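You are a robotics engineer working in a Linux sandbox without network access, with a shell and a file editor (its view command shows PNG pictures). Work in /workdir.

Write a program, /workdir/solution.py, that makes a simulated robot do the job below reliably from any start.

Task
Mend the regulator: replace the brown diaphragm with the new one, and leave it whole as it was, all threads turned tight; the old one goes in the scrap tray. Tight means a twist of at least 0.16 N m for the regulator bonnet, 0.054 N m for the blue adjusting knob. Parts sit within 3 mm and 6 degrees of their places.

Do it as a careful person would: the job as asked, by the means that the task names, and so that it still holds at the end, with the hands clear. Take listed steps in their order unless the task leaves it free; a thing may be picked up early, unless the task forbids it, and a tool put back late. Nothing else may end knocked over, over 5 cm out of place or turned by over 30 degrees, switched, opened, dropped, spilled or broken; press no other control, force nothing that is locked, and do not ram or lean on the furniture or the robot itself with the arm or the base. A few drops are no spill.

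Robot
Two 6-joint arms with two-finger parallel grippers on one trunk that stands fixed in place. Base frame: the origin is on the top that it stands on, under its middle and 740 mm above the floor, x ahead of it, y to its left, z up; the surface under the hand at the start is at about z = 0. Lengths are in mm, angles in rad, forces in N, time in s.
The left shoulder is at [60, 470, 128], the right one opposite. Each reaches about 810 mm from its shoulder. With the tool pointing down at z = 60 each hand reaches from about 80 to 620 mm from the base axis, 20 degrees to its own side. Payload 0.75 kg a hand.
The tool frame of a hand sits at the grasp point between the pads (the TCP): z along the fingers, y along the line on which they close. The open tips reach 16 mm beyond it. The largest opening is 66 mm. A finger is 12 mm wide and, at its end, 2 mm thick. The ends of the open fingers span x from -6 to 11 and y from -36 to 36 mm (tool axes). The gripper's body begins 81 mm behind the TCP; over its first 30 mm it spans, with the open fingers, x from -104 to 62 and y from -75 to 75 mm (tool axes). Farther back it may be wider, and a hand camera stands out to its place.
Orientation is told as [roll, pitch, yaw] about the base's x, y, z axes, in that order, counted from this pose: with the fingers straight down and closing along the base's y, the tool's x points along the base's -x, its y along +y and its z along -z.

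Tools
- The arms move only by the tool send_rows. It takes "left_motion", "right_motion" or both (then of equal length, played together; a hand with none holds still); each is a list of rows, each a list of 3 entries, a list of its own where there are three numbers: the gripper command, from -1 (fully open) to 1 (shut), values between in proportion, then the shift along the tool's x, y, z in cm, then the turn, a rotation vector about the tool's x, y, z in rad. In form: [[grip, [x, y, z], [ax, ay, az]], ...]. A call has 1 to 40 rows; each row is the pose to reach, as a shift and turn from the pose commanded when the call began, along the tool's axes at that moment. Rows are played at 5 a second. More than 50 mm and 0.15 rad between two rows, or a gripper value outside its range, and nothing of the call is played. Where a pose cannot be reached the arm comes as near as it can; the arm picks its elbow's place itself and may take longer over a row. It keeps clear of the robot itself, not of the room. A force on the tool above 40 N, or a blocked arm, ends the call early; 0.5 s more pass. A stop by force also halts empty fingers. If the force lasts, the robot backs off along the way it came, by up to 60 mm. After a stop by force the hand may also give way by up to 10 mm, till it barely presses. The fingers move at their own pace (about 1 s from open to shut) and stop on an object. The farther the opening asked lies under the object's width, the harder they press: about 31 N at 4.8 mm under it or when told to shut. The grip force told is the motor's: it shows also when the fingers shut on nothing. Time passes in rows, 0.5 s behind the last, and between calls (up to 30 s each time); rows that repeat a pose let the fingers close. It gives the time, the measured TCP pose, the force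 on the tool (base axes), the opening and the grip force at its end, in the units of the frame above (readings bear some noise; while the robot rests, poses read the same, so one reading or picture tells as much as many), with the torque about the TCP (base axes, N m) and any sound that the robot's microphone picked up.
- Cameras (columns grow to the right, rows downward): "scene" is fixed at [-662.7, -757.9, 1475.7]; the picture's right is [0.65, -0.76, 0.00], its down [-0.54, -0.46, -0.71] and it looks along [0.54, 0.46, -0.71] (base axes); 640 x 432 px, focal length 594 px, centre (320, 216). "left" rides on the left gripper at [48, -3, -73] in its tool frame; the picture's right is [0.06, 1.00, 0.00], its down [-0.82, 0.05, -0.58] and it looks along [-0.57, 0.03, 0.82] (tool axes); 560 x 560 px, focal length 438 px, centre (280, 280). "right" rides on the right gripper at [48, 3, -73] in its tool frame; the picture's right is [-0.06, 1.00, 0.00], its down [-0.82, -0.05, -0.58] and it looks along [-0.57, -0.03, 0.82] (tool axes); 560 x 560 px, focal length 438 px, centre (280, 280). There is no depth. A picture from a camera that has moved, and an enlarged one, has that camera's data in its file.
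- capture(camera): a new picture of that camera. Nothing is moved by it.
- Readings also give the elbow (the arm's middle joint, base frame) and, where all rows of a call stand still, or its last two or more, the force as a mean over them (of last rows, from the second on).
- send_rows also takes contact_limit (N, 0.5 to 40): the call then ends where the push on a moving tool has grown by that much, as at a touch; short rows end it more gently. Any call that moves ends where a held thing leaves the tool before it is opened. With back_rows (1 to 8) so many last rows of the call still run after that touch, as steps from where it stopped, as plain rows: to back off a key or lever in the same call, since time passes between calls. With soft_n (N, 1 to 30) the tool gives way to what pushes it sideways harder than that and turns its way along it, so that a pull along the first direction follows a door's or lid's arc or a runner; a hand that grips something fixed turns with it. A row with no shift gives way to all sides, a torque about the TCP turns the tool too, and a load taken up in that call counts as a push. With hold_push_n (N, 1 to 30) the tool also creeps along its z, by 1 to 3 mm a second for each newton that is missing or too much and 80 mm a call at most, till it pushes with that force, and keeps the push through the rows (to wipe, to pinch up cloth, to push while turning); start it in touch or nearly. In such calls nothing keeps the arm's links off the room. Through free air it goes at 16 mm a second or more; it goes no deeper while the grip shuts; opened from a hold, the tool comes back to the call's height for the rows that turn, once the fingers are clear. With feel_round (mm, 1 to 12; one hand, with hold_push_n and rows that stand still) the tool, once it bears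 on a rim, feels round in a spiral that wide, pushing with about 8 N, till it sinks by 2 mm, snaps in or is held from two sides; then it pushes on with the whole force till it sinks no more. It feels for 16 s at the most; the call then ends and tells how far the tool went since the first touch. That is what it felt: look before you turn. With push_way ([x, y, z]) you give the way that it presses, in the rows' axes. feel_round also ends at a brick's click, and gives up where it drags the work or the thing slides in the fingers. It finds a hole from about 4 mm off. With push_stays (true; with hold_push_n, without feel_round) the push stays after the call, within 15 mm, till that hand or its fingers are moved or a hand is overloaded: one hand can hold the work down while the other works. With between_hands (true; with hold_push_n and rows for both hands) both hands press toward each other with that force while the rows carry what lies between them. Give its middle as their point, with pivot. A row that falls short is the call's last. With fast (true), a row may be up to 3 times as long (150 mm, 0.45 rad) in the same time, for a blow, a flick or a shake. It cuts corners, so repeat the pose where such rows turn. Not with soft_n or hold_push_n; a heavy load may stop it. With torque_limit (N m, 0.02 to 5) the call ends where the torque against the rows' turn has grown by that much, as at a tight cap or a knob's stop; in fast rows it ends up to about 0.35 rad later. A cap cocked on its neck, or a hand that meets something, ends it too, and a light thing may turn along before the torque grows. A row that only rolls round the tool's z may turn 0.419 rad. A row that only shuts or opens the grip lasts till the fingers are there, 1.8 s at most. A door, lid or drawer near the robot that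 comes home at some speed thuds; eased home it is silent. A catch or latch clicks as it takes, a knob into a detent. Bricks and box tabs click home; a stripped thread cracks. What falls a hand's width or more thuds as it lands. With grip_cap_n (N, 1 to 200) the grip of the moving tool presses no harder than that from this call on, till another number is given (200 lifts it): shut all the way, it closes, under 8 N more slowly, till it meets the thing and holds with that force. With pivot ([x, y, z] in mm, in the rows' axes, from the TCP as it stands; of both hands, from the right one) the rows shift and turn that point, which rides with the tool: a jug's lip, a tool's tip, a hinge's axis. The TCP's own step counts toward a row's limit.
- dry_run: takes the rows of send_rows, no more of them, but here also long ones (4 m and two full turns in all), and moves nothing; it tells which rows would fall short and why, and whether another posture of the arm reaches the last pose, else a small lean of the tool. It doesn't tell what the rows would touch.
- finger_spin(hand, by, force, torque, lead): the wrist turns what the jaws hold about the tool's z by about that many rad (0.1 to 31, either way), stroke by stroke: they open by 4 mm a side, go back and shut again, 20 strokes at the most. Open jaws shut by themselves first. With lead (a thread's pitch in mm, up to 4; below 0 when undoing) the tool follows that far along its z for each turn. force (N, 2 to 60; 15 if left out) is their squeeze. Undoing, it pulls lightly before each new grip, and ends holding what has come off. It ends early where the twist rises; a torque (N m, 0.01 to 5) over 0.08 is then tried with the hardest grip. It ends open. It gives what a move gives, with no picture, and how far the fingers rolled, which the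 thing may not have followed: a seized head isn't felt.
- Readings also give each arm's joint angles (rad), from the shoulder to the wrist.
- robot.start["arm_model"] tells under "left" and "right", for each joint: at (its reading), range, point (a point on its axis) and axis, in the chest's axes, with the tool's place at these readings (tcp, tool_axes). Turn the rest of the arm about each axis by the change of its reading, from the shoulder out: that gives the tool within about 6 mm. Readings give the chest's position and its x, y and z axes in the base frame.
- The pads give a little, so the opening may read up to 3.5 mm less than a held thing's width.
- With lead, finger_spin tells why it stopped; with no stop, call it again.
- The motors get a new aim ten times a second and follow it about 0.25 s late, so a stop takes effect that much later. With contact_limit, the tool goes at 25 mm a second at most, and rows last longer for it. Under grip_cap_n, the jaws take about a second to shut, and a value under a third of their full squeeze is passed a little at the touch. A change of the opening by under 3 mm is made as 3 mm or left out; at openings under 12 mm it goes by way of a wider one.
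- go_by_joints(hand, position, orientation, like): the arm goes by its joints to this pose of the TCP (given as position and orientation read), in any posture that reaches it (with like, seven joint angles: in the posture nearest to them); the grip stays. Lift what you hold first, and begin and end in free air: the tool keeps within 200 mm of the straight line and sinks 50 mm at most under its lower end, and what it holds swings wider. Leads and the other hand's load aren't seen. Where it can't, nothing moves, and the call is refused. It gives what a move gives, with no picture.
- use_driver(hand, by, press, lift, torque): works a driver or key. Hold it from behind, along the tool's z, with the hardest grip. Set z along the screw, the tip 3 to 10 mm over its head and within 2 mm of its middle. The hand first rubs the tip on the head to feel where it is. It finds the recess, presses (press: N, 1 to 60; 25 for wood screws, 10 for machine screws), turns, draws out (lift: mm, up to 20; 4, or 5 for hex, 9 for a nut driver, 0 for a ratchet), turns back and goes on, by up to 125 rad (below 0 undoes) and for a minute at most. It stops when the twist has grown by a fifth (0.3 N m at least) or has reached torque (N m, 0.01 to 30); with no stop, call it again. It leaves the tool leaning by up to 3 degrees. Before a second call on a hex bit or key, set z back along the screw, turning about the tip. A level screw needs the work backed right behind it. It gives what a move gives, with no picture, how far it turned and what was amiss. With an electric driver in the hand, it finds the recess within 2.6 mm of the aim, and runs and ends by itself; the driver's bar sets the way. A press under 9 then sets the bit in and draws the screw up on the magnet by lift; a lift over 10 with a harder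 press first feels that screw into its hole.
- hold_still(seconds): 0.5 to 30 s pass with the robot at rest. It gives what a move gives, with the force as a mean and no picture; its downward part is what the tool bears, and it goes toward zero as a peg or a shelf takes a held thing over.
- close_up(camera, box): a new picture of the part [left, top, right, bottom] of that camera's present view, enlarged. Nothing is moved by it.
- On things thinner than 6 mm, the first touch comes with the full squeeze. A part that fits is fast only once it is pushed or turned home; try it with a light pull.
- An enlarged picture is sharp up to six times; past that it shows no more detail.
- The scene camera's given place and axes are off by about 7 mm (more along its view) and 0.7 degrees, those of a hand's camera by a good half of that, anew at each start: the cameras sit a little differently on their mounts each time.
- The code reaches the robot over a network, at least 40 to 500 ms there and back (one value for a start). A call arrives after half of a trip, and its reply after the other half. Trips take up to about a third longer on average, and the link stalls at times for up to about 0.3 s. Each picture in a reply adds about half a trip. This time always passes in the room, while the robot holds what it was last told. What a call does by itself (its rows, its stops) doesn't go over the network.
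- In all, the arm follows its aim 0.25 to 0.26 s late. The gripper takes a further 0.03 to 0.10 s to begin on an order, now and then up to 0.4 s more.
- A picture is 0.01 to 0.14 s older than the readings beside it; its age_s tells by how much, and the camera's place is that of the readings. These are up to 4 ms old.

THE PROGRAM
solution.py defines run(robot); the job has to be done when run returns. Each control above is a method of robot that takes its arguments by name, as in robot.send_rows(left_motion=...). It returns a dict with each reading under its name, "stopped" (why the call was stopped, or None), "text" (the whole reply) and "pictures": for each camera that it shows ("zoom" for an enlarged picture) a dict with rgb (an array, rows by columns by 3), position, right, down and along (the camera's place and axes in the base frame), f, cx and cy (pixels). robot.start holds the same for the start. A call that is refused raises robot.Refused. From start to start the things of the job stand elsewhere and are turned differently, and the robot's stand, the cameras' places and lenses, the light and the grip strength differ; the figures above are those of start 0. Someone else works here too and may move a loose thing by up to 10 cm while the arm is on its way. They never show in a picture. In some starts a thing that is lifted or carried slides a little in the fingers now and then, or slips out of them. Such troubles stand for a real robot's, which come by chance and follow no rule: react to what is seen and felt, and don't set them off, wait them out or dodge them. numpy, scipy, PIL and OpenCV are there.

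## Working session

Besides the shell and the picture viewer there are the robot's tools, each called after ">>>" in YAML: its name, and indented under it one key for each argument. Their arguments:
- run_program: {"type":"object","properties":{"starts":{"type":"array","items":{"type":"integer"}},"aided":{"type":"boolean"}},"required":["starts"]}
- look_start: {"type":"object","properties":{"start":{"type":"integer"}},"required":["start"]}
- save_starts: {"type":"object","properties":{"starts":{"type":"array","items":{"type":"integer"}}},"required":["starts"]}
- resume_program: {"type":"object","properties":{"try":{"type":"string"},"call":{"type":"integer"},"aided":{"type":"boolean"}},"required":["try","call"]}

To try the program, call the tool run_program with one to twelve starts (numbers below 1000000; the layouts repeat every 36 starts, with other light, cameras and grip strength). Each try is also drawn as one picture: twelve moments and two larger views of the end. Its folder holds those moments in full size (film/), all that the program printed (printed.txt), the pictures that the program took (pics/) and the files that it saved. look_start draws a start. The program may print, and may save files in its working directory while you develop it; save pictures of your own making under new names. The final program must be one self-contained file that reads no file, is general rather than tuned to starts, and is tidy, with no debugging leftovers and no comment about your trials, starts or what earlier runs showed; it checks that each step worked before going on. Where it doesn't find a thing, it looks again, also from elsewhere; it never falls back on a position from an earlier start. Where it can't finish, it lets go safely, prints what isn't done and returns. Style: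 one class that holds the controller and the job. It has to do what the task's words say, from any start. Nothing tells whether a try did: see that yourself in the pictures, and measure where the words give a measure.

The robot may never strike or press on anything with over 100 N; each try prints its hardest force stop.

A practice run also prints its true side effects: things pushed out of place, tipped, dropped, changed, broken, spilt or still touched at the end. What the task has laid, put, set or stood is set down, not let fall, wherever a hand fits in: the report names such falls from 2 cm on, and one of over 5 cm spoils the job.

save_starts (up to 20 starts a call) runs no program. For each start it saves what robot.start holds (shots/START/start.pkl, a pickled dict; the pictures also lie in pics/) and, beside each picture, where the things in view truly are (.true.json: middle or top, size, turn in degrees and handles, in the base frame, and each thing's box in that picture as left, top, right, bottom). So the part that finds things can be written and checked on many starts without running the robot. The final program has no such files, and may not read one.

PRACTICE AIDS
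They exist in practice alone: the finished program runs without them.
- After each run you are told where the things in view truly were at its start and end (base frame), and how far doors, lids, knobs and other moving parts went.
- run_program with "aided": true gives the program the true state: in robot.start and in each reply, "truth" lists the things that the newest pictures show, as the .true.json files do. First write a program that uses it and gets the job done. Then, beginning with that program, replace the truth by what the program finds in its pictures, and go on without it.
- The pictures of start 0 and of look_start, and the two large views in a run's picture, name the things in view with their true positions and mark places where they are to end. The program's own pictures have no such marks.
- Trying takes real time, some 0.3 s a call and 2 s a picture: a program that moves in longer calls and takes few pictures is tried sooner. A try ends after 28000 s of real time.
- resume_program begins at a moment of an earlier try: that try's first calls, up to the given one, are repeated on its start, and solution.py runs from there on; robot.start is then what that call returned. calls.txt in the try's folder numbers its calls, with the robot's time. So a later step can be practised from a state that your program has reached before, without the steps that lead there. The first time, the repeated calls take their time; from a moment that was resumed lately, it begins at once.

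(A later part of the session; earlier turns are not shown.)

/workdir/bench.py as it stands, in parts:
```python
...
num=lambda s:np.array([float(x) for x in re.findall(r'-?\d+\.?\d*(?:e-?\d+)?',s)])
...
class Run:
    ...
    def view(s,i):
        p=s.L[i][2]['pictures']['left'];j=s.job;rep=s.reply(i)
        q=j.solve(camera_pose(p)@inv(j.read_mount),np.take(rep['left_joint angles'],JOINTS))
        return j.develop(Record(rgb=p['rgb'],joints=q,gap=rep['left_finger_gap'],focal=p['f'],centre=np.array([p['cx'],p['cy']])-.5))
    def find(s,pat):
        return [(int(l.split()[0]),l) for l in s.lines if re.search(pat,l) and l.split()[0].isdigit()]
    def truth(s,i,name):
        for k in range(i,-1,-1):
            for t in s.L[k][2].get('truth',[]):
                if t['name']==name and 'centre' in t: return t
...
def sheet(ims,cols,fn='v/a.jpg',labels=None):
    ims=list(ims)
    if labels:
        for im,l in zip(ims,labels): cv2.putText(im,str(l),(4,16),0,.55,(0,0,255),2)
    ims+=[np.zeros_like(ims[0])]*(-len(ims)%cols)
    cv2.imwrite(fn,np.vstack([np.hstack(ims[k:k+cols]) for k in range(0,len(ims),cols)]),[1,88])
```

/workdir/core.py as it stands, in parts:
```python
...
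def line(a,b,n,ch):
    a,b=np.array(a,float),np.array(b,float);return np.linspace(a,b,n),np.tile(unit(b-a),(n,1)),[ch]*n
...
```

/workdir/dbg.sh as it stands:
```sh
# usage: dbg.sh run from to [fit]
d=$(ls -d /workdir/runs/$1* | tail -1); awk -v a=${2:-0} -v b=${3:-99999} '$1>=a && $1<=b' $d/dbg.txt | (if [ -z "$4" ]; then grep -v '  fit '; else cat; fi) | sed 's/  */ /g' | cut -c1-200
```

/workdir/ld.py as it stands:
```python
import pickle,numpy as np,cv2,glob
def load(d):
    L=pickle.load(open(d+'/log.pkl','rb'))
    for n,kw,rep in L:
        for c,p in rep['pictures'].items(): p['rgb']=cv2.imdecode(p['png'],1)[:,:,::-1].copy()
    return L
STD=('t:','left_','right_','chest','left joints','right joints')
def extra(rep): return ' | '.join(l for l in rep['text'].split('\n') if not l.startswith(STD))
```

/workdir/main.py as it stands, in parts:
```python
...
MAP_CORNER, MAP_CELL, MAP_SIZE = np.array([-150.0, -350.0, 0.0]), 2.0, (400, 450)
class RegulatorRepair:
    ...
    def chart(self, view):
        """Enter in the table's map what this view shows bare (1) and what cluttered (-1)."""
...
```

>>> run_program:
  starts: [4,9,17,6]
  aided: true

```text
start 4: the program ran to its end; ended at 702 s after 378 calls; force stops 0; side effects: none; picture: runs/033_start4/film.png
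truly, at the start (base frame, mm): new diaphragm middle [342.0, -29.0, 9.0], turned 39.0 degrees; regulator bonnet middle [300.0, 120.0, 84.0], turned -90.0 degrees; blue adjusting knob middle [300.0, 120.0, 129.0], turned -90.0 degrees; scrap tray top [218.0, -81.0, 4.0], turned -68.0 degrees; scrap tray middle [218.0, -81.0, 15.0], turned -68.0 degrees; leaflet middle [629.0, 160.0, 133.0], turned -90.0 degrees; work gloves middle [568.0, 526.0, 13.0], turned -170.0 degrees; blue hose plug middle [418.0, -355.0, 9.0], turned -90.0 degrees
truly, at the end (base frame, mm): regulator bonnet middle [300.0, 120.0, 84.0], turned 95.0 degrees; blue adjusting knob middle [300.0, 120.0, 129.0], turned 95.0 degrees; brown diaphragm middle [218.0, -83.0, 13.0], turned 161.0 degrees; scrap tray top [218.0, -81.0, 4.0], turned -68.0 degrees; red hose middle [325.0, -487.0, 5.0]; red hose plug middle [418.0, -415.0, 9.0], turned -90.0 degrees; red hose plug middle [418.0, -560.0, 9.0], turned -90.0 degrees; scrap tray middle [218.0, -81.0, 15.0], turned -68.0 degrees; blue hose plug middle [418.0, -355.0, 9.0], turned -90.0 degrees; leaflet middle [629.0, 160.0, 133.0], turned -90.0 degrees
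The regulator is mended.
calls 379 t 702.0 cpu 17

start 9: the program ran to its end; ended at 705 s after 426 calls; force stops 4, the hardest at 66 N; side effects: none; picture: runs/033_start9/film.png
truly, at the start (base frame, mm): new diaphragm middle [152.0, -41.0, 9.0], turned 156.0 degrees; regulator bonnet middle [200.0, 120.0, 84.0], turned -90.0 degrees; blue adjusting knob middle [200.0, 120.0, 129.0], turned -90.0 degrees; scrap tray top [141.0, -166.0, 4.0], turned -29.0 degrees; leaflet middle [413.0, 178.0, 133.0], turned -86.0 degrees; scrap tray middle [141.0, -166.0, 15.0], turned -29.0 degrees; work gloves middle [468.0, 526.0, 13.0], turned -170.0 degrees; blue hose plug middle [318.0, -355.0, 9.0], turned -90.0 degrees
truly, at the end (base frame, mm): regulator bonnet middle [200.0, 120.0, 88.0], turned 24.0 degrees; blue adjusting knob middle [200.0, 120.0, 136.0], turned 50.0 degrees; brown diaphragm middle [140.0, -169.0, 13.0], turned 135.0 degrees; scrap tray top [141.0, -166.0, 4.0], turned -29.0 degrees; red hose plug middle [318.0, -415.0, 9.0], turned -90.0 degrees; red hose middle [225.0, -487.0, 5.0]; red hose plug middle [318.0, -560.0, 9.0], turned -90.0 degrees; leaflet middle [413.0, 178.0, 133.0], turned -86.0 degrees; blue hose plug middle [318.0, -355.0, 9.0], turned -90.0 degrees; hose chart middle [580.0, -650.0, 148.0], turned -90.0 degrees; scrap tray middle [141.0, -166.0, 15.0], turned -29.0 degrees
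Stopped: the bonnet could not be put in its place. Not done: put back the bonnet; tighten the bonnet and the knob.
calls 427 t 705.2 cpu 27

start 17: the program ran to its end; ended at 679 s after 402 calls; force stops 0; side effects: none; picture: runs/033_start17/film.png
truly, at the start (base frame, mm): new diaphragm middle [15.0, 186.0, 9.0], turned 165.0 degrees; regulator bonnet middle [150.0, 320.0, 84.0], turned -90.0 degrees; blue adjusting knob middle [150.0, 320.0, 129.0], turned -90.0 degrees; scrap tray top [166.0, 94.0, 4.0], turned -166.0 degrees; leaflet middle [354.0, 363.0, 133.0], turned -88.0 degrees; hose chart middle [530.0, -450.0, 148.0], turned -90.0 degrees; red hose plug middle [268.0, -360.0, 9.0], turned -90.0 degrees; red hose middle [175.0, -287.0, 5.0]; red hose plug middle [268.0, -215.0, 9.0], turned -90.0 degrees; blue hose plug middle [268.0, -155.0, 9.0], turned -90.0 degrees
truly, at the end (base frame, mm): new diaphragm middle [150.0, 320.0, 66.0], turned 147.0 degrees; green spring middle [166.0, 185.0, 16.0], turned -41.0 degrees; spring button middle [165.0, 185.0, 36.0], turned -41.0 degrees; regulator bonnet middle [205.0, 207.0, 32.0], turned -46.0 degrees; blue adjusting knob middle [205.0, 207.0, 80.0], turned -48.0 degrees; brown diaphragm middle [170.0, 86.0, 13.0], turned 156.0 degrees; scrap tray top [169.0, 82.0, 4.0], turned -171.0 degrees; scrap tray middle [169.0, 82.0, 15.0], turned -171.0 degrees; hose chart middle [530.0, -450.0, 148.0], turned -90.0 degrees; leaflet middle [354.0, 363.0, 133.0], turned -88.0 degrees; red hose plug middle [268.0, -360.0, 9.0], turned -90.0 degrees; red hose middle [175.0, -287.0, 5.0]; red hose plug middle [268.0, -215.0, 9.0], turned -90.0 degrees; blue hose plug middle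 [268.0, -155.0, 9.0], turned -90.0 degrees
Stopped: the spring could not be put in its place. Not done: put back the spring; put back the bonnet; tighten the bonnet and the knob.
calls 403 t 678.9 cpu 17

start 6: the program ran to its end; ended at 669 s after 348 calls; force stops 0; side effects: none; picture: runs/033_start6/film.png
truly, at the start (base frame, mm): new diaphragm middle [266.0, 45.0, 9.0], turned -83.0 degrees; regulator bonnet middle [250.0, 270.0, 84.0], turned -90.0 degrees; blue adjusting knob middle [250.0, 270.0, 129.0], turned -90.0 degrees; scrap tray top [51.0, 131.0, 4.0], turned -118.0 degrees; red hose plug middle [368.0, -410.0, 9.0], turned -90.0 degrees; red hose middle [275.0, -337.0, 5.0]; leaflet middle [462.0, 173.0, 133.0], turned -86.0 degrees; red hose plug middle [368.0, -265.0, 9.0], turned -90.0 degrees; hose chart middle [630.0, -500.0, 148.0], turned -90.0 degrees; blue hose plug middle [368.0, -205.0, 9.0], turned -90.0 degrees; work gloves middle [518.0, 676.0, 13.0], turned -170.0 degrees
truly, at the end (base frame, mm): regulator bonnet middle [250.0, 270.0, 84.0], turned -7.0 degrees; blue adjusting knob middle [250.0, 270.0, 129.0], turned -7.0 degrees; brown diaphragm middle [55.0, 130.0, 13.0], turned 108.0 degrees; scrap tray top [51.0, 131.0, 4.0], turned -118.0 degrees; leaflet middle [462.0, 173.0, 133.0], turned -86.0 degrees; red hose plug middle [368.0, -410.0, 9.0], turned -90.0 degrees; red hose middle [275.0, -337.0, 5.0]; scrap tray middle [51.0, 131.0, 15.0], turned -118.0 degrees; red hose plug middle [368.0, -265.0, 9.0], turned -90.0 degrees; hose chart middle [630.0, -500.0, 148.0], turned -90.0 degrees; blue hose plug middle [368.0, -205.0, 9.0], turned -90.0 degrees
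The regulator is mended.
calls 349 t 669.3 cpu 17
```

```bash
cd /workdir; sh dbg.sh 033_start9 | grep -n -E '^ *[0-9]+ (>|<) ' | cut -d: -f2 | tail -42 | cut -c1-110; sh dbg.sh 033_start9 | grep '!!' | grep -v 'in reach' | cut -c1-200
```

```text
 273 < park -> True 
 273 < install -> False 
 273 > pick spring 1 t=508.6
 282 < pick -> True 
 284 > install spring t=519.5
 297 > release spring t=537.4
 301 < release -> <[202.7 122.7 61.4] t0.0 y0> 
 301 < install -> True 
 301 < bring -> None 
 301 > bring bonnet g t=543.0
 301 > pick bonnet 0 t=543.0
 310 < pick -> True 
 312 > install bonnet t=559.1
 329 > release bonnet t=583.2
 333 < release -> <[202.5 121.9 57.2] t0.3 y2> 
 333 < install -> False 
 333 > pick bonnet 1 t=590.3
 342 < pick -> True 
 344 > install bonnet t=604.6
 362 > release bonnet t=626.9
 366 < release -> <[202.7 121.8 57.3] t0.3 y2> 
 366 < install -> False 
 366 > pick bonnet 2 t=633.8
 377 < pick -> True 
 379 > install bonnet t=646.7
 399 > release bonnet t=668.0
 403 < release -> <[202.4 121.8 57.5] t0.2 y2> 
 403 < install -> False 
 403 > pick bonnet 3 t=674.8
 412 < pick -> True 
 414 > install bonnet t=689.2
 415 < install -> False 
 416 > install bonnet t=691.6
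 417 < install -> False 
 418 > install bonnet t=693.5
 419 < install -> False 
 420 > install bonnet t=695.5
 421 < install -> False 
 422 > install bonnet t=697.6
 423 < install -> False 
 423 > withdraw t=700.4
 426 < withdraw -> None 
 415 !! stopped in row 6 (left hand): the force on the tool passed its limit at 46 N (the readings are from after the stop); the commanded pose is now the measured one stops so far: 1, the hardest at 
 417 !! stopped in row 4 (left hand): the force on the tool passed its limit at 45 N (the readings are from after the stop); the commanded pose is now the measured one stops so far: 2, the hardest at 
 419 !! stopped in row 4 (left hand): the force on the tool passed its limit at 66 N (the readings are from after the stop); the commanded pose is now the measured one stops so far: 3, the hardest at 
 421 !! stopped in row 5 (left hand): the force on the tool passed its limit at 42 N (the readings are from after the stop); the commanded pose is now the measured one stops so far: 4, the hardest at 
 423 !! stopped in row 4 (left hand): the held thing left the tool; the commanded pose is now the measured one stops so far: 4, the hardest at 66 N | stopped in row 4 (left hand): the held thing left 
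 424 !! None stops so far: 4, the hardest at 66 N
 425 !! None stops so far: 4, the hardest at 66 N
 426 !! None stops so far: 4, the hardest at 66 N
```

```bash
cd /workdir && sh dbg.sh 033_start17 | grep -E '^ *[0-9]+ (>|<) ' | tail -42 | cut -c1-110
```

```text
 173 > release brown diaphragm t=363.2
 177 < release -> <[160.4 91. 1.8] t0.4 y-109> 
 177 < set_down -> <[160.4 91. 1.8] t0.4 y-109> 
 177 < discard -> True 
 177 < bring -> None 
 177 > bring new diaphragm g t=368.2
 177 > pick new diaphragm 0 t=368.2
 196 < pick -> True 
 198 > install new diaphragm t=397.7
 199 > park new diaphragm t=397.7
 205 > set_down new diaphragm <[210. -30. -0.] t0.0 y-159> t=411.9
 212 > release new diaphragm t=420.4
 216 < release -> <[208.9 -29.2 -0.7] t1.1 y-159> 
 216 < set_down -> <[208.9 -29.2 -0.7] t1.1 y-159> 
 216 < park -> True 
 216 < install -> False 
 216 > pick new diaphragm 1 t=425.0
 231 < pick -> True 
 233 > install new diaphragm t=454.6
 249 > release new diaphragm t=479.2
 253 < release -> <[147.9 315.5 56.8] t0.0 y0> 
 253 < install -> True 
 253 < bring -> None 
 253 > bring spring g t=483.9
 253 > pick spring 0 t=483.9
 270 < pick -> False 
 270 > pick spring 1 t=507.4
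 288 < pick -> False 
 288 > pick spring 2 t=529.0
 307 < pick -> False 
 307 > pick spring 3 t=552.6
 326 < pick -> False 
 326 > pick spring 4 t=576.3
 344 < pick -> False 
 344 > pick spring 5 t=598.8
 362 < pick -> False 
 362 > pick spring 6 t=621.4
 382 < pick -> False 
 382 > pick spring 7 t=646.0
 400 < pick -> False 
 400 > withdraw t=669.3
 402 < withdraw -> None 
```

```bash
cd /workdir && sh dbg.sh 033_start9 318 345 | cut -c1-150; echo ...; sh dbg.sh 033_start9 403 423 | cut -c1-170; echo; sh dbg.sh 033_start17 253 288 | cut -c1-150; python3 t7.py 033_start17 255 270
```

```text
 318 TRUE regulator bonnet [200.0, 119.0, 108.0] tilt 1 [76.0, 141.0]
 318 TRUE blue adjusting knob [200.0, 119.0, 156.0] tilt 1 [136.0, 177.0]
 318 settle -> True n=1 at <[202.1 120.5 129.7] t1.5 y1> err [-0.3 0.5 0.7] F[-2.9, 7.7, -3.9]
 318 align bonnet 77 1.00 -> False 
 319 inspect -> True in_hand [-1.77 0.26 53.36] axis [0.4 0.3] place <[203.3 121.9 76.7] t1.0 y1>
 319 site view -> <[203.6 121.8 0.2] t0.0 y2> 
 319 lowered bonnet -> False 
 319 site view -> <[203.6 121.8 0.2] t0.0 y2> 
 320 TRUE regulator bonnet [201.0, 120.0, 97.0] tilt 1 [64.0, 129.0]
 320 TRUE blue adjusting knob [201.0, 119.0, 145.0] tilt 1 [124.0, 165.0]
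 320 move -> True n=1 at <[202.4 120.8 118. ] t0.4 y2> err [-0.2 0.4 3.5] F[4.4, -10.8, -0.4]
 320 settle -> True n=0 at <[202.4 120.8 118. ] t0.4 y2> err [-0.2 0.4 0.5] F[4.4, -10.8, -0.4]
 320 align bonnet 65 0.60 -> False 
 321 inspect -> True in_hand [-1.71 0.29 53.35] axis [0.4 0.3] place <[204.2 121.8 64.9] t0.1 y2>
 321 site view -> <[203.4 122. 0.1] t0.0 y2> 
 321 lowered bonnet -> False 
 321 site view -> <[203.4 122. 0.1] t0.0 y2> 
 321 align bonnet 65 0.60 -> True 
 321 site view -> <[203.4 122. 0.1] t0.0 y2> 
 322 TRUE regulator bonnet [201.0, 119.0, 95.0] tilt 1 [63.0, 128.0]
 322 TRUE blue adjusting knob [201.0, 119.0, 143.0] tilt 1 [123.0, 164.0]
 324 TRUE regulator bonnet [201.0, 119.0, 93.0] tilt 0 [61.0, 125.0]
 324 TRUE blue adjusting knob [201.0, 119.0, 141.0] tilt 0 [121.0, 161.0]
 325 TRUE regulator bonnet [201.0, 120.0, 92.0] tilt 1 [59.0, 124.0]
 325 TRUE blue adjusting knob [201.0, 119.0, 140.0] tilt 1 [120.0, 160.0]
 326 TRUE regulator bonnet [201.0, 120.0, 91.0] tilt 1 [59.0, 124.0]
 326 TRUE blue adjusting knob [201.0, 119.0, 139.0] tilt 1 [119.0, 159.0]
 327 TRUE regulator bonnet [201.0, 120.0, 89.0] tilt 1 [56.0, 122.0]
 327 TRUE blue adjusting knob [201.0, 119.0, 137.0] tilt 1 [117.0, 158.0]
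 328 TRUE regulator bonnet [200.0, 120.0, 88.0] tilt 0 [56.0, 120.0]
 328 TRUE blue adjusting knob [200.0, 120.0, 136.0] tilt 0 [116.0, 156.0]
 328 creep 56.12 [-1.71 0.29 53.35] -> True n=7 at <[201.6 121.1 109.7] t1.5 y2> F[-2.6, 3.6, -1.5]
 329 inspect -> True in_hand [-1.64 -0.59 53.68] axis [0.4 1.4] place <[202.6 121.8 56.6] t0.4 y2>
 329 site view -> <[203.2 121.8 0.4] t0.0 y2> 
 329 lowered bonnet -> True 
 329 > release bonnet t=583.2
 332 move -> True n=1 at <[202.8 118.9 192.9] t1.4 y2> err [ 0.1 0.3 -0.1] F[0.6, -1.0, -5.8]
 333 site view -> <[203. 121.8 -0.4] t0.0 y2> 
 333 site view -> <[203. 121.8 -0.4] t0.0 y2> 
 333 seated bonnet <[202.5 121.9 57.2] t0.3 y2> -> False 
 333 detect view bonnet <[202.5 121.7 56. ] t0.3 y2> 40 -> <[202.5 121.9 57.2] t0.3 y2> 
 333 < release -> <[202.5 121.9 57.2] t0.3 y2> 
 333 site view -> <[203. 121.8 -0.4] t0.0 y2> 
 333 seated bonnet <[202.5 121.9 57.2] t0.3 y2> -> False 
 333 < install -> False 
 333 > pick bonnet 1 t=590.3
 335 !! None every row is in reach
 335 admits <[202.7 122. 110.2] t0.0 y-44> -> True 
 335 grasp_pose bonnet <[202.5 121.9 57.2] t0.3 y2> 1 -> <[202.7 122. 110.2] t0.0 y-44> 
 336 move -> True n=1 at <[202.5 121.9 191.5] t0.2 y-44> err [ 0.2 0.1 -0.3] F[1.6, -6.0, -0.1]
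 337 site view -> <[202.5 121.5 -0. ] t0.0 y2> 
 337 site view -> <[202.5 121.5 -0. ] t0.0 y2> 
 337 seated bonnet <[202.2 121.9 56.9] t0.4 y2> -> True 
 337 detect view bonnet <[202.5 121.9 57.2] t0.3 y2> 40 -> <[202.2 121.9 56. ] t0.0 y0> 
 337 settle -> True n=0 at <[202.5 121.9 191.5] t0.2 y-44> err [-0.3 -0. -1.5] F[1.6, -6.0, -0.1]
 338 move -> True n=1 at <[202.3 120.8 113.2] t0.3 y-44> err [-0. 1.1 -2.2] F[1.7, -0.8, 5.2]
 339 settle -> True n=1 at <[202.5 121.6 110.2] t0.3 y-44> err [-0.3 0.3 -1.2] F[-1.8, 3.1, -0.2]
 340 site view -> <[202.9 121.8 -0.1] t0.0 y2> 
 340 site view -> <[202.9 121.8 -0.1] t0.0 y2> 
 340 seated bonnet <[202.7 122.2 56.3] t0.3 y2> -> True 
 340 detect view bonnet <[202.2 121.9 56. ] t0.0 y0> 40 -> <[202.7 122.2 55.9] t0.0 y0> 
 341 shut 200 -> None gap 39.6 force 26.0
 342 < pick -> True 
 343 TRUE regulator bonnet [200.0, 121.0, 102.0] tilt 0 [70.0, 134.0]
 343 TRUE blue adjusting knob [200.0, 121.0, 150.0] tilt 0 [130.0, 170.0]
 343 move -> True n=1 at <[201.9 123.5 124.7] t1.0 y-44> err [ 0.6 -1.4 3.5] F[0.9, -1.1, -9.8]
 344 inspect -> True in_hand [-1.26 0.11 54.44] axis [0.3 0.3] place <[201.8 123.6 70.4] t0.5 y-44>
 344 > install bonnet t=604.6
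 345 TRUE regulator bonnet [199.0, 122.0, 148.0] tilt 1 [116.0, 181.0]
 345 TRUE blue adjusting knob [199.0, 122.0, 196.0] tilt 1 [176.0, 216.0]
 345 move -> True n=1 at <[201.9 123.9 170.7] t1.3 y-44> err [-0. -0.4 1.4] F[0.2, -1.3, -8.8]
...
 403 site view -> <[202.9 121.5 -0.4] t0.0 y2> 
 403 site view -> <[202.9 121.5 -0.4] t0.0 y2> 
 403 seated bonnet <[202.4 121.8 57.5] t0.2 y2> -> False 
 403 detect view bonnet <[202.7 121.7 56.3] t0.3 y1> 40 -> <[202.4 121.8 57.5] t0.2 y2> 
 403 < release -> <[202.4 121.8 57.5] t0.2 y2> 
 403 site view -> <[202.9 121.5 -0.4] t0.0 y2> 
 403 seated bonnet <[202.4 121.8 57.5] t0.2 y2> -> False 
 403 < install -> False 
 403 > pick bonnet 3 t=674.8
 405 !! None every row is in reach
 405 admits <[202.6 121.9 110.5] t0.0 y-44> -> True 
 405 grasp_pose bonnet <[202.4 121.8 57.5] t0.2 y2> 3 -> <[202.6 121.9 110.5] t0.0 y-44> 
 406 move -> True n=1 at <[202.3 121.7 192.3] t0.4 y-44> err [ 0.2 0.1 -0.8] F[2.1, -5.0, -0.2]
 407 site view -> <[202.3 121.9 -0. ] t0.0 y2> 
 407 site view -> <[202.3 121.9 -0. ] t0.0 y2> 
 407 seated bonnet <[202.1 122.3 56.8] t0.4 y2> -> True 
 407 detect view bonnet <[202.4 121.8 57.5] t0.2 y2> 40 -> <[202.1 122.3 56. ] t0.0 y0> 
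 407 settle -> True n=0 at <[202.3 121.7 192.3] t0.4 y-44> err [-0.2 0.6 -2.3] F[2.1, -5.0, -0.2]
 408 move -> True n=1 at <[202.7 123.2 111.9] t0.1 y-44> err [-0.6 -0.9 -0.9] F[0.8, -2.7, 5.6]
 409 settle -> True n=1 at <[201.9 122.2 108.4] t0.3 y-44> err [0.2 0.1 0.6] F[-0.5, 1.7, 3.5]
 410 site view -> <[202.7 121.8 -0.2] t0.0 y2> 
 410 site view -> <[202.7 121.8 -0.2] t0.0 y2> 
 410 seated bonnet <[202.5 122.2 56.2] t0.3 y2> -> True 
 410 detect view bonnet <[202.1 122.3 56. ] t0.0 y0> 40 -> <[202.5 122.2 55.8] t0.0 y0> 
 411 shut 200 -> None gap 38.4 force 26.1
 412 < pick -> True 
 413 move -> True n=1 at <[201.1 123.3 115.1] t1.4 y-44> err [ 1.4 -1.4 10.6] F[1.3, -4.5, -20.2]
 414 inspect -> True in_hand [-4.01 0.08 59.13] axis [1.3 0.4] place <[202.4 122.4 56.4] t0.3 y-44>
 414 > install bonnet t=689.2
 415 !! stopped in row 6 (left hand): the force on the tool passed its limit at 46 N (the readings are from after the stop); the commanded pose is now the measured one st
 415 move -> False n=1 at <[199.3 125.6 134.4] t3.5 y-44> err [ 1.8 -2.3 42.3] F[-0.3, 1.5, -3.7]
 415 < install -> False 
 416 inspect -> True in_hand [-4.01 0.08 59.13] axis [1.3 0.4] place <[199.6 126.4 75.2] t2.2 y-44>
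 416 > install bonnet t=691.6
 417 !! stopped in row 4 (left hand): the force on the tool passed its limit at 45 N (the readings are from after the stop); the commanded pose is now the measured one st
 417 move -> False n=1 at <[199.2 125.6 134.5] t3.6 y-44> err [ 0.1 -0. 43.3] F[-0.9, 1.5, -3.8]
 417 < install -> False 
 418 inspect -> True in_hand [-4.01 0.08 59.13] axis [1.3 0.4] place <[199.3 126.3 75. ] t2.4 y-44>
 418 > install bonnet t=693.5
 419 !! stopped in row 4 (left hand): the force on the tool passed its limit at 66 N (the readings are from after the stop); the commanded pose is now the measured one st
 419 move -> False n=1 at <[198.7 125.8 135.2] t4.2 y-44> err [ 0.5 -0.2 42.6] F[3.2, -6.5, 6.7]
 419 < install -> False 
 420 inspect -> True in_hand [-4.01 0.08 59.13] axis [1.3 0.4] place <[198.7 126.9 76.3] t2.8 y-44>
 420 > install bonnet t=695.5
 421 !! stopped in row 5 (left hand): the force on the tool passed its limit at 42 N (the readings are from after the stop); the commanded pose is now the measured one st
 421 move -> False n=1 at <[194.6 130. 150.5] t5.5 y-45> err [ 4.1 -4.2 27.7] F[-2.0, 0.5, 15.5]
 421 < install -> False 
 422 inspect -> True in_hand [-4.01 0.08 59.13] axis [1.3 0.4] place <[193.5 132. 91.6] t4.1 y-45>
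 422 > install bonnet t=697.6
 423 !! stopped in row 4 (left hand): the held thing left the tool; the commanded pose is now the measured one stops so far: 4, the hardest at 66 N | stopped in row 4 (le
 423 move -> False n=1 at <[193.5 129.8 179.4] t5.0 y-44> err [ 1. 0.2 -0.7] F[-2.9, 4.9, -2.2]
 423 < install -> False 
 423 > withdraw t=700.4

 253 site view -> <[148.2 315.3 -0.2] t0.0 y0> 
 253 site view -> <[148.2 315.3 -0.2] t0.0 y0> 
 253 seated new diaphragm <[147.9 315.5 57. ] t0.3 y0> -> True 
 253 detect view new diaphragm <[147.7 315.4 59.9] t0.7 y1> 40 -> <[147.9 315.5 56.8] t0.0 y0> 
 253 < release -> <[147.9 315.5 56.8] t0.0 y0> 
 253 site view -> <[148.2 315.3 -0.2] t0.0 y0> 
 253 seated new diaphragm <[147.9 315.5 56.8] t0.0 y0> -> True 
 253 < install -> True 
 253 < bring -> None 
 253 > bring spring g t=483.9
 253 > pick spring 0 t=483.9
 255 !! None every row is in reach
 255 admits <[161.7 181.3 23.2] t0.0 y33> -> True 
 255 grasp_pose spring <[161.7 181.3 -0.8] t0.4 y49> 0 -> <[161.7 181.3 23.2] t0.0 y33> 
 256 move -> True n=1 at <[144.6 316.5 124.9] t0.4 y0> err [ 1.5 -1.2 1.2] F[0.9, 0.9, -6.3]
 257 move -> True n=1 at <[161.6 180.9 126.3] t0.5 y33> err [ 0.2 0.3 -0.2] F[-2.7, 7.7, -2.1]
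 258 move -> True n=1 at <[162.6 181.7 80.7] t0.3 y33> err [-0.9 -0.4 -1.5] F[-0.2, -1.2, 4.6]
 259 detect view spring <[161.7 181.3 -0.8] t0.4 y49> 40 -> <[162. 181.1 -1.7] t0.2 y49> 
 259 settle -> True n=0 at <[162.6 181.7 80.7] t0.3 y33> err [-0.6 -0.6 -2.3] F[-0.2, -1.2, 4.6]
 260 move -> True n=1 at <[165.2 175.8 27.9] t1.0 y33> err [-3.2 5.3 -3.6] F[2.6, -6.0, 11.5]
 270 settle -> False n=10 at <[166.2 177.7 24.8] t0.8 y32> err [-4.2 3.3 -2.5] F[11.8, -10.6, 7.0]
 270 < pick -> False 
 270 > pick spring 1 t=507.4
 272 !! None every row is in reach
 272 admits <[162. 181.1 22.3] t0.0 y33> -> True 
 272 grasp_pose spring <[162. 181.1 -1.7] t0.2 y49> 1 -> <[162. 181.1 22.3] t0.0 y33> 
 273 move -> True n=1 at <[158.4 182.7 117.7] t2.1 y32> err [ 7.8 -5.1 8.6] F[1.1, 0.4, -7.3]
 274 move -> True n=1 at <[158.2 182.1 124.2] t0.8 y33> err [ 3.8 -1. 2. ] F[0.4, -6.1, -2.6]
 275 move -> True n=1 at <[157.7 188.6 70.9] t1.8 y33> err [ 4.3 -7.5 7.5] F[-0.2, -1.7, 4.7]
 276 detect view spring <[162. 181.1 -1.7] t0.2 y49> 40 -> <[162.3 181.4 -1.8] t0.3 y49> 
 277 settle -> True n=1 at <[160.5 181.9 77.1] t0.5 y33> err [ 1.8 -0.5 1.1] F[-0.4, -1.2, -7.4]
 278 move -> True n=1 at <[164.9 176.8 29.9] t1.4 y33> err [-2.6 4.6 -5.7] F[5.1, -11.1, 15.7]
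 288 settle -> False n=10 at <[166.9 178.4 24. ] t0.8 y32> err [-4.6 3. -1.8] F[11.5, -11.4, 14.4]
 288 < pick -> False 
 288 > pick spring 2 t=529.0
256 n 2 cmd-q0   0.5 -21.4 -35.1   7.5  43.0  -0.4 | moved   4.8 -15.3 -19.3  -0.6  37.5   2.9 | left  -4.3  -6.1 -15.8   8.2   5.4  -3.3
257 n16 cmd-q0 159.4 465.1 -405.6  17.1 -60.0 724.4 | moved 157.5 465.3 -400.1   9.1 -54.8 721.1 | left   1.9  -0.2  -5.6   8.0  -5.2   3.3
258 n 4 cmd-q0  -0.6  66.0 106.2   1.8 -179.5  -1.1 | moved   0.7  58.5 102.2  -8.3 -173.5   2.6 | left  -1.3   7.4   4.0  10.1  -6.0  -3.7
260 n13 cmd-q0  -2.1 126.0  83.5  16.6 -202.1 -10.2 | moved  -3.7 119.1  65.9   3.8 -199.2  -0.8 | left   1.7   6.9  17.6  12.7  -2.9  -9.3
261 n 2 cmd-q0  -0.0  14.3  25.4  19.6  -2.1  -3.4 | moved  -5.8   6.8   2.5   0.6  -6.5   0.2 | left   5.8   7.4  22.9  19.0   4.4  -3.6
262 n 2 cmd-q0  13.4  -0.3  30.5  11.5  -0.7  -3.4 | moved   0.9  -0.4   1.1  -3.3  -2.1   1.2 | left  12.4   0.1  29.4  14.8   1.4  -4.6
263 n 2 cmd-q0  17.5  -0.2  33.7  12.2   6.5  -3.7 | moved   1.3  -2.8   3.9  -1.4  -5.2  -4.6 | left  16.1   2.6  29.8  13.6  11.7   1.0
264 n 2 cmd-q0  20.1  15.7  10.7  12.5  28.5  -2.7 | moved   2.2   6.9  -8.2  -2.4  12.7  -7.3 | left  17.9   8.8  18.9  14.9  15.8   4.6
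265 n 2 cmd-q0   6.8  -9.2  38.8  32.3   4.1  -1.2 | moved  -7.5  -6.6   7.3  13.0 -10.4  -1.9 | left  14.4  -2.7  31.4  19.3  14.5   0.8
266 n 2 cmd-q0  21.7  16.8  13.9  13.8  31.5  -0.7 | moved   2.3   8.4  -9.3  -4.1  15.9  -4.0 | left  19.4   8.4  23.2  17.9  15.6   3.3
267 n 2 cmd-q0  23.9  -7.4  41.3  14.6   7.4  18.2 | moved  -0.7  -3.6   4.1   0.8  -5.8  -1.2 | left  24.5  -3.8  37.2  13.8  13.2  19.4
268 n 2 cmd-q0  27.2   1.8  44.1  14.5   8.7  22.8 | moved   0.4  -3.0   3.3  -2.1  -5.8   7.8 | left  26.8   4.9  40.7  16.6  14.5  14.9
269 n 2 cmd-q0  30.9   2.5  48.6  14.9   9.9   4.7 | moved   3.3  -3.8   4.5  -4.7  -6.1   0.5 | left  27.6   6.3  44.1  19.6  16.0   4.3
270 n 2 cmd-q0  32.9  18.7  21.8  15.9  34.5  23.6 | moved   3.0   5.3  -5.8  -6.2  10.0   4.0 | left  29.8  13.4  27.6  22.1  24.5  19.6
```

```bash
cd /workdir && sh dbg.sh 033_start17 | grep -E 'bare_spot|TRUE (regulator bonnet|scrap tray|green)|> (park|pick|discard|search)|< (release|search)' | awk '$1<256' | cut -c1-130 | awk '!/TRUE/ || $1>85' | head -70
```

```text
 35 > search new diaphragm t=100.9
 44 < search -> None 
 44 > search scrap tray t=130.1
 50 < search -> None 
 93 TRUE regulator bonnet [150.0, 320.0, 86.0] tilt 0 [54.0, 118.0]
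 98 TRUE regulator bonnet [150.0, 320.0, 87.0] tilt 0 [55.0, 119.0]
 102 TRUE regulator bonnet [150.0, 320.0, 88.0] tilt 0 [56.0, 120.0]
 106 TRUE regulator bonnet [149.0, 320.0, 89.0] tilt 1 [56.0, 122.0]
 107 TRUE regulator bonnet [149.0, 322.0, 95.0] tilt 1 [62.0, 127.0]
 109 TRUE regulator bonnet [147.0, 323.0, 146.0] tilt 1 [113.0, 178.0]
 110 > park bonnet t=267.3
 110 bare_spot bonnet -> <[200. 200. 0.] t0.0 y0> 
 112 TRUE regulator bonnet [146.0, 323.0, 148.0] tilt 1 [115.0, 181.0]
 113 TRUE regulator bonnet [199.0, 218.0, 150.0] tilt 1 [118.0, 183.0]
 114 TRUE regulator bonnet [205.0, 207.0, 150.0] tilt 0 [117.0, 182.0]
 115 TRUE regulator bonnet [205.0, 205.0, 55.0] tilt 0 [23.0, 87.0]
 117 TRUE regulator bonnet [204.0, 206.0, 35.0] tilt 1 [3.0, 68.0]
 119 TRUE regulator bonnet [204.0, 207.0, 32.0] tilt 1 [0.0, 65.0]
 121 TRUE regulator bonnet [205.0, 207.0, 32.0] tilt 0 [0.0, 64.0]
 123 < release -> <[198.9 201.6 0. ] t0.4 y-62> 
 123 > pick spring 0 t=290.2
 127 TRUE green spring [150.0, 320.0, 77.0] tilt 0 [61.0, 93.0]
 133 TRUE green spring [149.0, 320.0, 94.0] tilt 0 [78.0, 110.0]
 134 TRUE green spring [150.0, 320.0, 94.0] tilt 0 [78.0, 110.0]
 134 > park spring t=305.8
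 134 bare_spot spring -> <[160. 180. 0.] t0.0 y0> 
 136 TRUE green spring [149.0, 320.0, 128.0] tilt 0 [112.0, 144.0]
 137 TRUE green spring [164.0, 186.0, 128.0] tilt 1 [112.0, 144.0]
 138 TRUE green spring [166.0, 183.0, 40.0] tilt 1 [24.0, 57.0]
 140 TRUE green spring [165.0, 183.0, 21.0] tilt 1 [5.0, 37.0]
 142 TRUE green spring [165.0, 184.0, 19.0] tilt 1 [2.0, 35.0]
 143 TRUE green spring [165.0, 185.0, 16.0] tilt 1 [0.0, 33.0]
 145 TRUE green spring [166.0, 185.0, 16.0] tilt 0 [0.0, 32.0]
 145 TRUE scrap tray [167.0, 93.0, 15.0] tilt 0 [0.0, 30.0]
 147 < release -> <[161.7 181.3 -0.8] t0.4 y49> 
 147 > pick brown diaphragm 0 t=325.5
 160 > discard brown diaphragm t=342.5
 177 < release -> <[160.4 91. 1.8] t0.4 y-109> 
 177 > pick new diaphragm 0 t=368.2
 199 > park new diaphragm t=397.7
 199 bare_spot new diaphragm -> <[210. -30. 0.] t0.0 y0> 
 216 < release -> <[208.9 -29.2 -0.7] t1.1 y-159> 
 216 > pick new diaphragm 1 t=425.0
 253 < release -> <[147.9 315.5 56.8] t0.0 y0> 
 253 > pick spring 0 t=483.9
```

View /workdir/runs/033_start17/film.png

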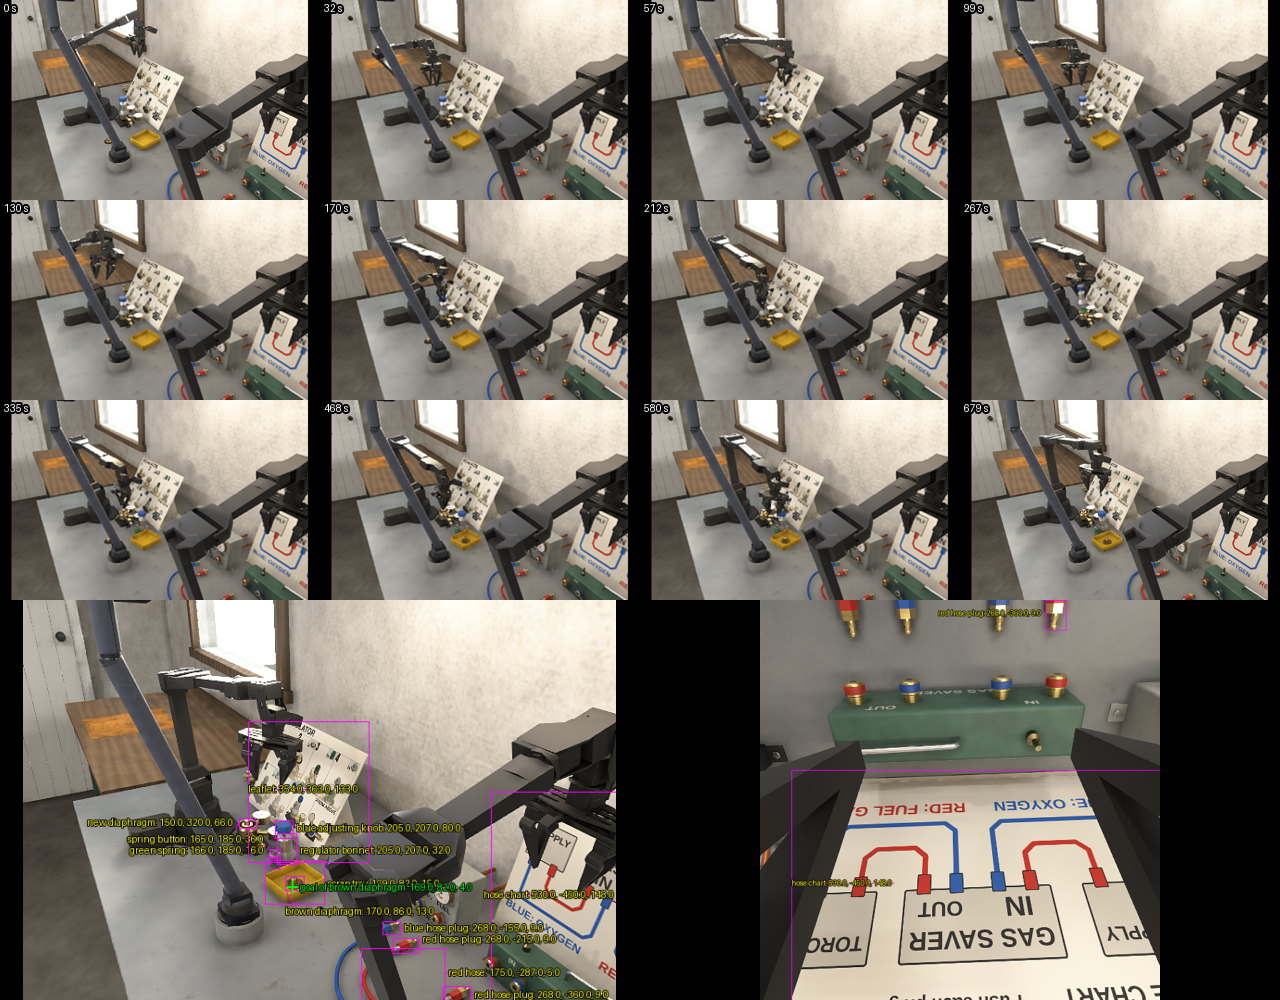

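```bash
cd /workdir && cat > t13.py <<'EOF'
from bench import *
import sys
ims=[];lab=[]
for p in sys.argv[1:]:
    R=Run(p);j=R.job;end=R.find(r'> back_off_knob')[0][0]
    idx=[i for i in range(end+1) if R.L[i][0]=='capture']
    for i in idx[1:]: j.chart(R.view(i))
    im=np.uint8(np.dstack([127+100*j.table]*3))
    px=lambda q:tuple(np.int32((np.array(q[:2])-MAP_CORNER[:2])/MAP_CELL))
    for t in R.L[0][2].get('truth',[])+[R.truth(end,n) for n in ('new diaphragm','scrap tray','regulator bonnet')]:
        if t and 'centre' in t: cv2.circle(im,px(t['centre']),3,(0,0,255),-1)
    cv2.circle(im,px(j.shoulder),5,(255,0,0),-1);cv2.circle(im,px([0,0]),24,(255,0,0),1)
    for r in (180,540): cv2.circle(im,px(j.shoulder),r//2,(255,0,0),1)
    cv2.line(im,px(j.shoulder),px(j.shoulder+900*np.array([np.cos(1.328),-np.sin(1.328),0])),(255,0,0),1)
    for i,l in R.find('bare_spot'): cv2.circle(im,px(num(l.split('->')[1])),8,(0,160,0),2)
    ims.append(np.ascontiguousarray(im.transpose(1,0,2)[::-1,::-1]));lab.append(p)
sheet(ims,4 if len(ims)>3 else len(ims),labels=lab)
EOF
python3 t13.py 033_start17 033_start9 033_start4 033_start6
```

```text
(no output)
```

View /workdir/v/a.jpg

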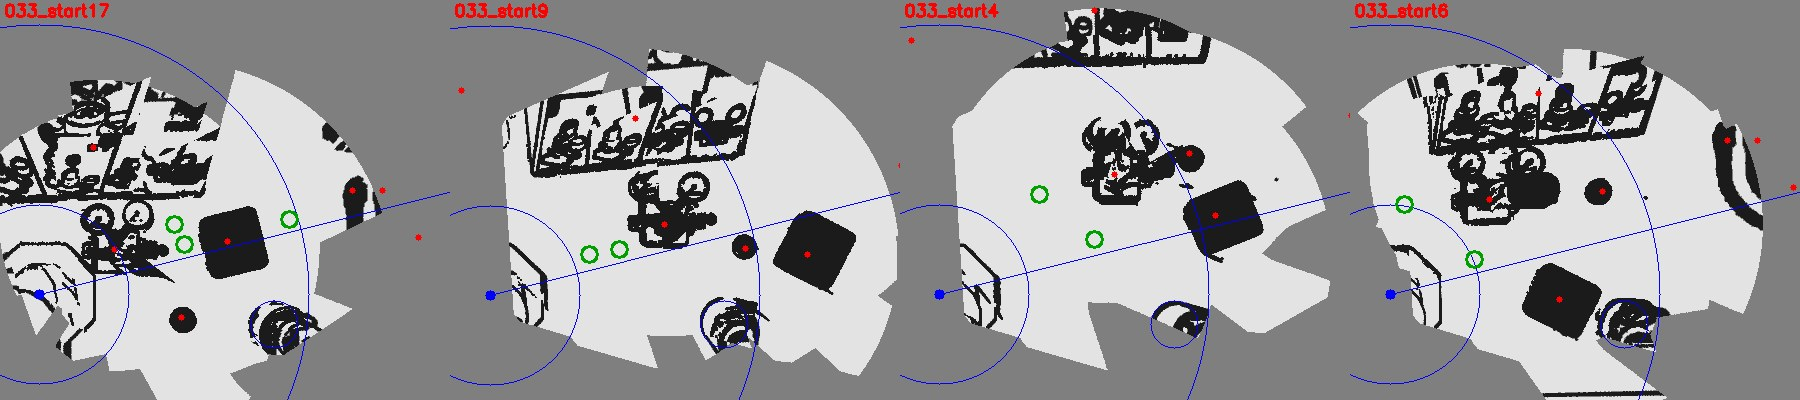

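```bash
cd /workdir && sh dbg.sh 033_start17 | grep -E 'TRUE scrap' | cut -c1-130; sh dbg.sh 033_start17 160 232 | grep -v -E 'TRUE (new|brown)|in reach|admits|site' | cut -c1-150
```

```text
 1 TRUE scrap tray [166.0, 94.0, 15.0] tilt 0 [0.0, 30.0]
 145 TRUE scrap tray [167.0, 93.0, 15.0] tilt 0 [0.0, 30.0]
 401 TRUE scrap tray [169.0, 84.0, 15.0] tilt 0 [0.0, 30.0]
 402 TRUE scrap tray [169.0, 82.0, 15.0] tilt 0 [0.0, 30.0]
 160 inspect -> True in_hand [ 0.25 0.1 22.5 ] axis [0.4 0.4] place <[148.6 315.2 75.1] t0.1 y-0>
 160 > discard brown diaphragm t=342.5
 161 !! None left hand would fall short: row 6 (row 6: joint 6 at its end (1 is at the shoulder); short by 9.0 mm and 1.117 rad; another posture of th
 162 !! None left hand would fall short: row 6 (row 6: joint 6 at its end (1 is at the shoulder); short by 7.0 mm and 0.838 rad; another posture of th
 163 grasp_pose brown diaphragm <[160.5 87.5 4. ] t0.0 y0> -> <[160.6 88.7 28. ] t3.7 y-110> 
 164 move -> True n=1 at <[148.5 315.3 134.1] t0.4 y-0> err [ 0.6 -0.2 -0.2] F[0.5, 0.4, -8.3]
 166 move -> True n=2 at <[160.3 89.2 131.1] t3.3 y-109> err [ 0.3 -0.4 2.8] F[-2.8, 10.6, -3.7]
 167 move -> True n=1 at <[160.2 88.9 67.6] t3.2 y-110> err [ 0.5 -0.1 0.4] F[0.8, -2.0, 4.6]
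 168 inspect -> True in_hand [ 0.12 0.13 22.65] axis [0.6 0.2] place <[159. 89.2 44.4] t3.6 y-110>
 168 over_tray <[160.5 87.5 4. ] t0.0 y0> -> True 
 168 > set_down brown diaphragm <[160.5 87.5 5.5] t4.0 y-110> t=356.0
 169 move -> True n=1 at <[161.5 89.1 32.5] t3.1 y-109> err [-0.8 -0.4 -0.4] F[0.7, -2.6, 4.8]
 170 inspect -> True in_hand [ 0.06 0.11 22.88] axis [0.3 0.1] place <[160.2 89.2 8.9] t3.3 y-109>
 173 creep 5.04 [ 0.06 0.11 22.88] -> True n=3 at <[162. 90.5 26.2] t2.6 y-109> F[-1.7, 4.2, 2.4]
 173 > release brown diaphragm t=363.2
 176 move -> True n=1 at <[163.9 92.8 52.2] t2.2 y-109> err [-1.3 -1.2 5. ] F[-0.7, 0.2, -6.9]
 177 detect view brown diaphragm <[161.8 89.6 3.3] t2.9 y-109> 40 -> <[160.4 91. 1.8] t0.4 y-109> 
 177 < release -> <[160.4 91. 1.8] t0.4 y-109> 
 177 < set_down -> <[160.4 91. 1.8] t0.4 y-109> 
 177 < discard -> True 
 177 < bring -> None 
 177 > bring new diaphragm g t=368.2
 177 > pick new diaphragm 0 t=368.2
 179 grasp_pose new diaphragm <[ 8.9 185. 0.8] t1.7 y0> 0 -> <[ 14.9 187.8 26.6] t40.1 y-152> 
 180 move -> True n=1 at <[163.2 92.4 112.9] t2.2 y-109> err [0.8 0.1 1. ] F[0.1, -1.0, -7.4]
 182 move -> True n=2 at <[ 31.2 196.8 114.1] t39.9 y-152> err [ 0.1 -0.1 -0.2] F[4.9, -8.4, 0.1]
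 183 move -> True n=1 at <[ 32.3 196.6 49.4] t40.0 y-152> err [-0.9 0.1 -0.6] F[-0.1, -0.1, 3.5]
 184 detect view new diaphragm <[ 8.9 185. 0.8] t1.7 y0> 40 -> <[ 8.9 183.9 -0. ] t1.2 y0> 
 184 settle -> True n=0 at <[ 32.3 196.6 49.4] t40.0 y-152> err [-0.9 -0.8 -1.4] F[-0.1, -0.1, 3.5]
 185 move -> True n=1 at <[ 17.6 185.3 27.3] t39.8 y-152> err [-2.7 1.6 0.4] F[-2.1, 7.9, 2.6]
 193 settle -> True n=8 at <[ 15.3 186.6 26. ] t39.7 y-152> err [-0.4 0.3 -0.3] F[0.7, -3.0, -4.7]
 194 detect view new diaphragm <[ 8.9 183.9 -0. ] t1.2 y0> 40 -> <[ 9.1 184.1 0.1] t1.1 y0> 
 195 shut 200 -> None gap 13.4 force 32.1
 196 < pick -> True 
 197 move -> True n=1 at <[ 15. 186.6 38.1] t39.7 y-153> err [ 0.3 -0.2 0.6] F[-1.3, -0.1, -8.5]
 198 inspect -> True in_hand [12.09 -0.08 24.71] axis [-35.7 0.6] place <[ 8.3 185.5 11.8] t1.3 y-153>
 198 > install new diaphragm t=397.7
 199 inspect -> True in_hand [12.1 -0.07 24.71] axis [-35.7 0.6] place <[ 8.4 185.3 12. ] t1.3 y-153>
 199 > park new diaphragm t=397.7
 199 bare_spot new diaphragm -> <[210. -30. 0.] t0.0 y0> 
 200 grasp_pose new diaphragm <[210. -30. 0.] t0.0 y0> -> <[215.5 -27.7 26.9] t38.5 y-160> 
 201 move -> True n=1 at <[ 15.2 188. 113.1] t39.9 y-153> err [-0.2 -1.4 0.3] F[-0.5, -0.1, -8.4]
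 203 move -> True n=2 at <[212.2 -28.1 114.4] t38.6 y-160> err [ 3.3 0.4 -1.1] F[-9.5, 15.7, -2.0]
 204 move -> True n=1 at <[213. -29.2 51.3] t38.9 y-160> err [ 2.4 1.5 -2.4] F[1.5, -2.5, 4.9]
 205 inspect -> True in_hand [12.07 0.02 24.66] axis [-35.6 0.4] place <[206.6 -30.3 24.8] t0.6 y-160>
 205 > set_down new diaphragm <[210. -30. -0.] t0.0 y-159> t=411.9
 206 move -> True n=1 at <[215.5 -28.5 30.1] t38.3 y-160> err [-0.1 0.8 0.7] F[1.3, -2.6, 3.9]
 207 inspect -> True in_hand [12.19 0.04 24.46] axis [-35.6 0.4] place <[209.4 -28.9 3.2] t0.2 y-159>
 212 creep -0.50 [12.19 0.04 24.46] -> True n=5 at <[215.4 -28.1 26.6] t38.3 y-159> F[-6.3, 12.0, 3.6]
 212 > release new diaphragm t=420.4
 215 move -> True n=1 at <[231.9 -21.5 43.2] t38.7 y-158> err [ 1.3 -0.2 7.6] F[1.9, -2.9, -6.2]
 216 detect view new diaphragm <[210.1 -30.2 -0.2] t0.4 y-159> 40 -> <[208.9 -29.2 -0.7] t1.1 y-159> 
 216 < release -> <[208.9 -29.2 -0.7] t1.1 y-159> 
 216 < set_down -> <[208.9 -29.2 -0.7] t1.1 y-159> 
 216 < park -> True 
 216 < install -> False 
 216 > pick new diaphragm 1 t=425.0
 218 grasp_pose new diaphragm <[208.9 -29.2 -0.7] t1.1 y-159> 1 -> <[209.1 -29.3 22.3] t0.0 y13> 
 222 move -> True n=4 at <[207.4 -27.2 46.4] t0.6 y12> err [ 1.7 -2.1 4.9] F[6.2, -20.1, -2.2]
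 223 detect view new diaphragm <[208.9 -29.2 -0.7] t1.1 y-159> 40 -> <[211.5 -29.3 -1.6] t0.3 y-159> 
 224 settle -> True n=1 at <[210.9 -27.9 49.5] t0.3 y13> err [ 0.6 -1.3 0.9] F[-3.2, 7.6, -2.6]
 225 move -> True n=1 at <[210. -29.9 26.7] t0.2 y12> err [ 1.5 0.7 -3.3] F[-0.3, -1.8, 4.4]
 228 settle -> True n=3 at <[211.8 -29.5 22.3] t0.4 y12> err [-0.3 0.2 -0.9] F[-2.1, 6.8, 0.6]
 229 detect view new diaphragm <[211.5 -29.3 -1.6] t0.3 y-159> 40 -> <[211.3 -29.5 -1.6] t0.2 y-159> 
 230 shut 200 -> None gap 13.4 force 32.8
 231 < pick -> True 
 232 move -> True n=1 at <[211.1 -28.2 30.8] t0.8 y12> err [ 0.7 -1.3 3.7] F[1.1, -2.5, -8.3]
```

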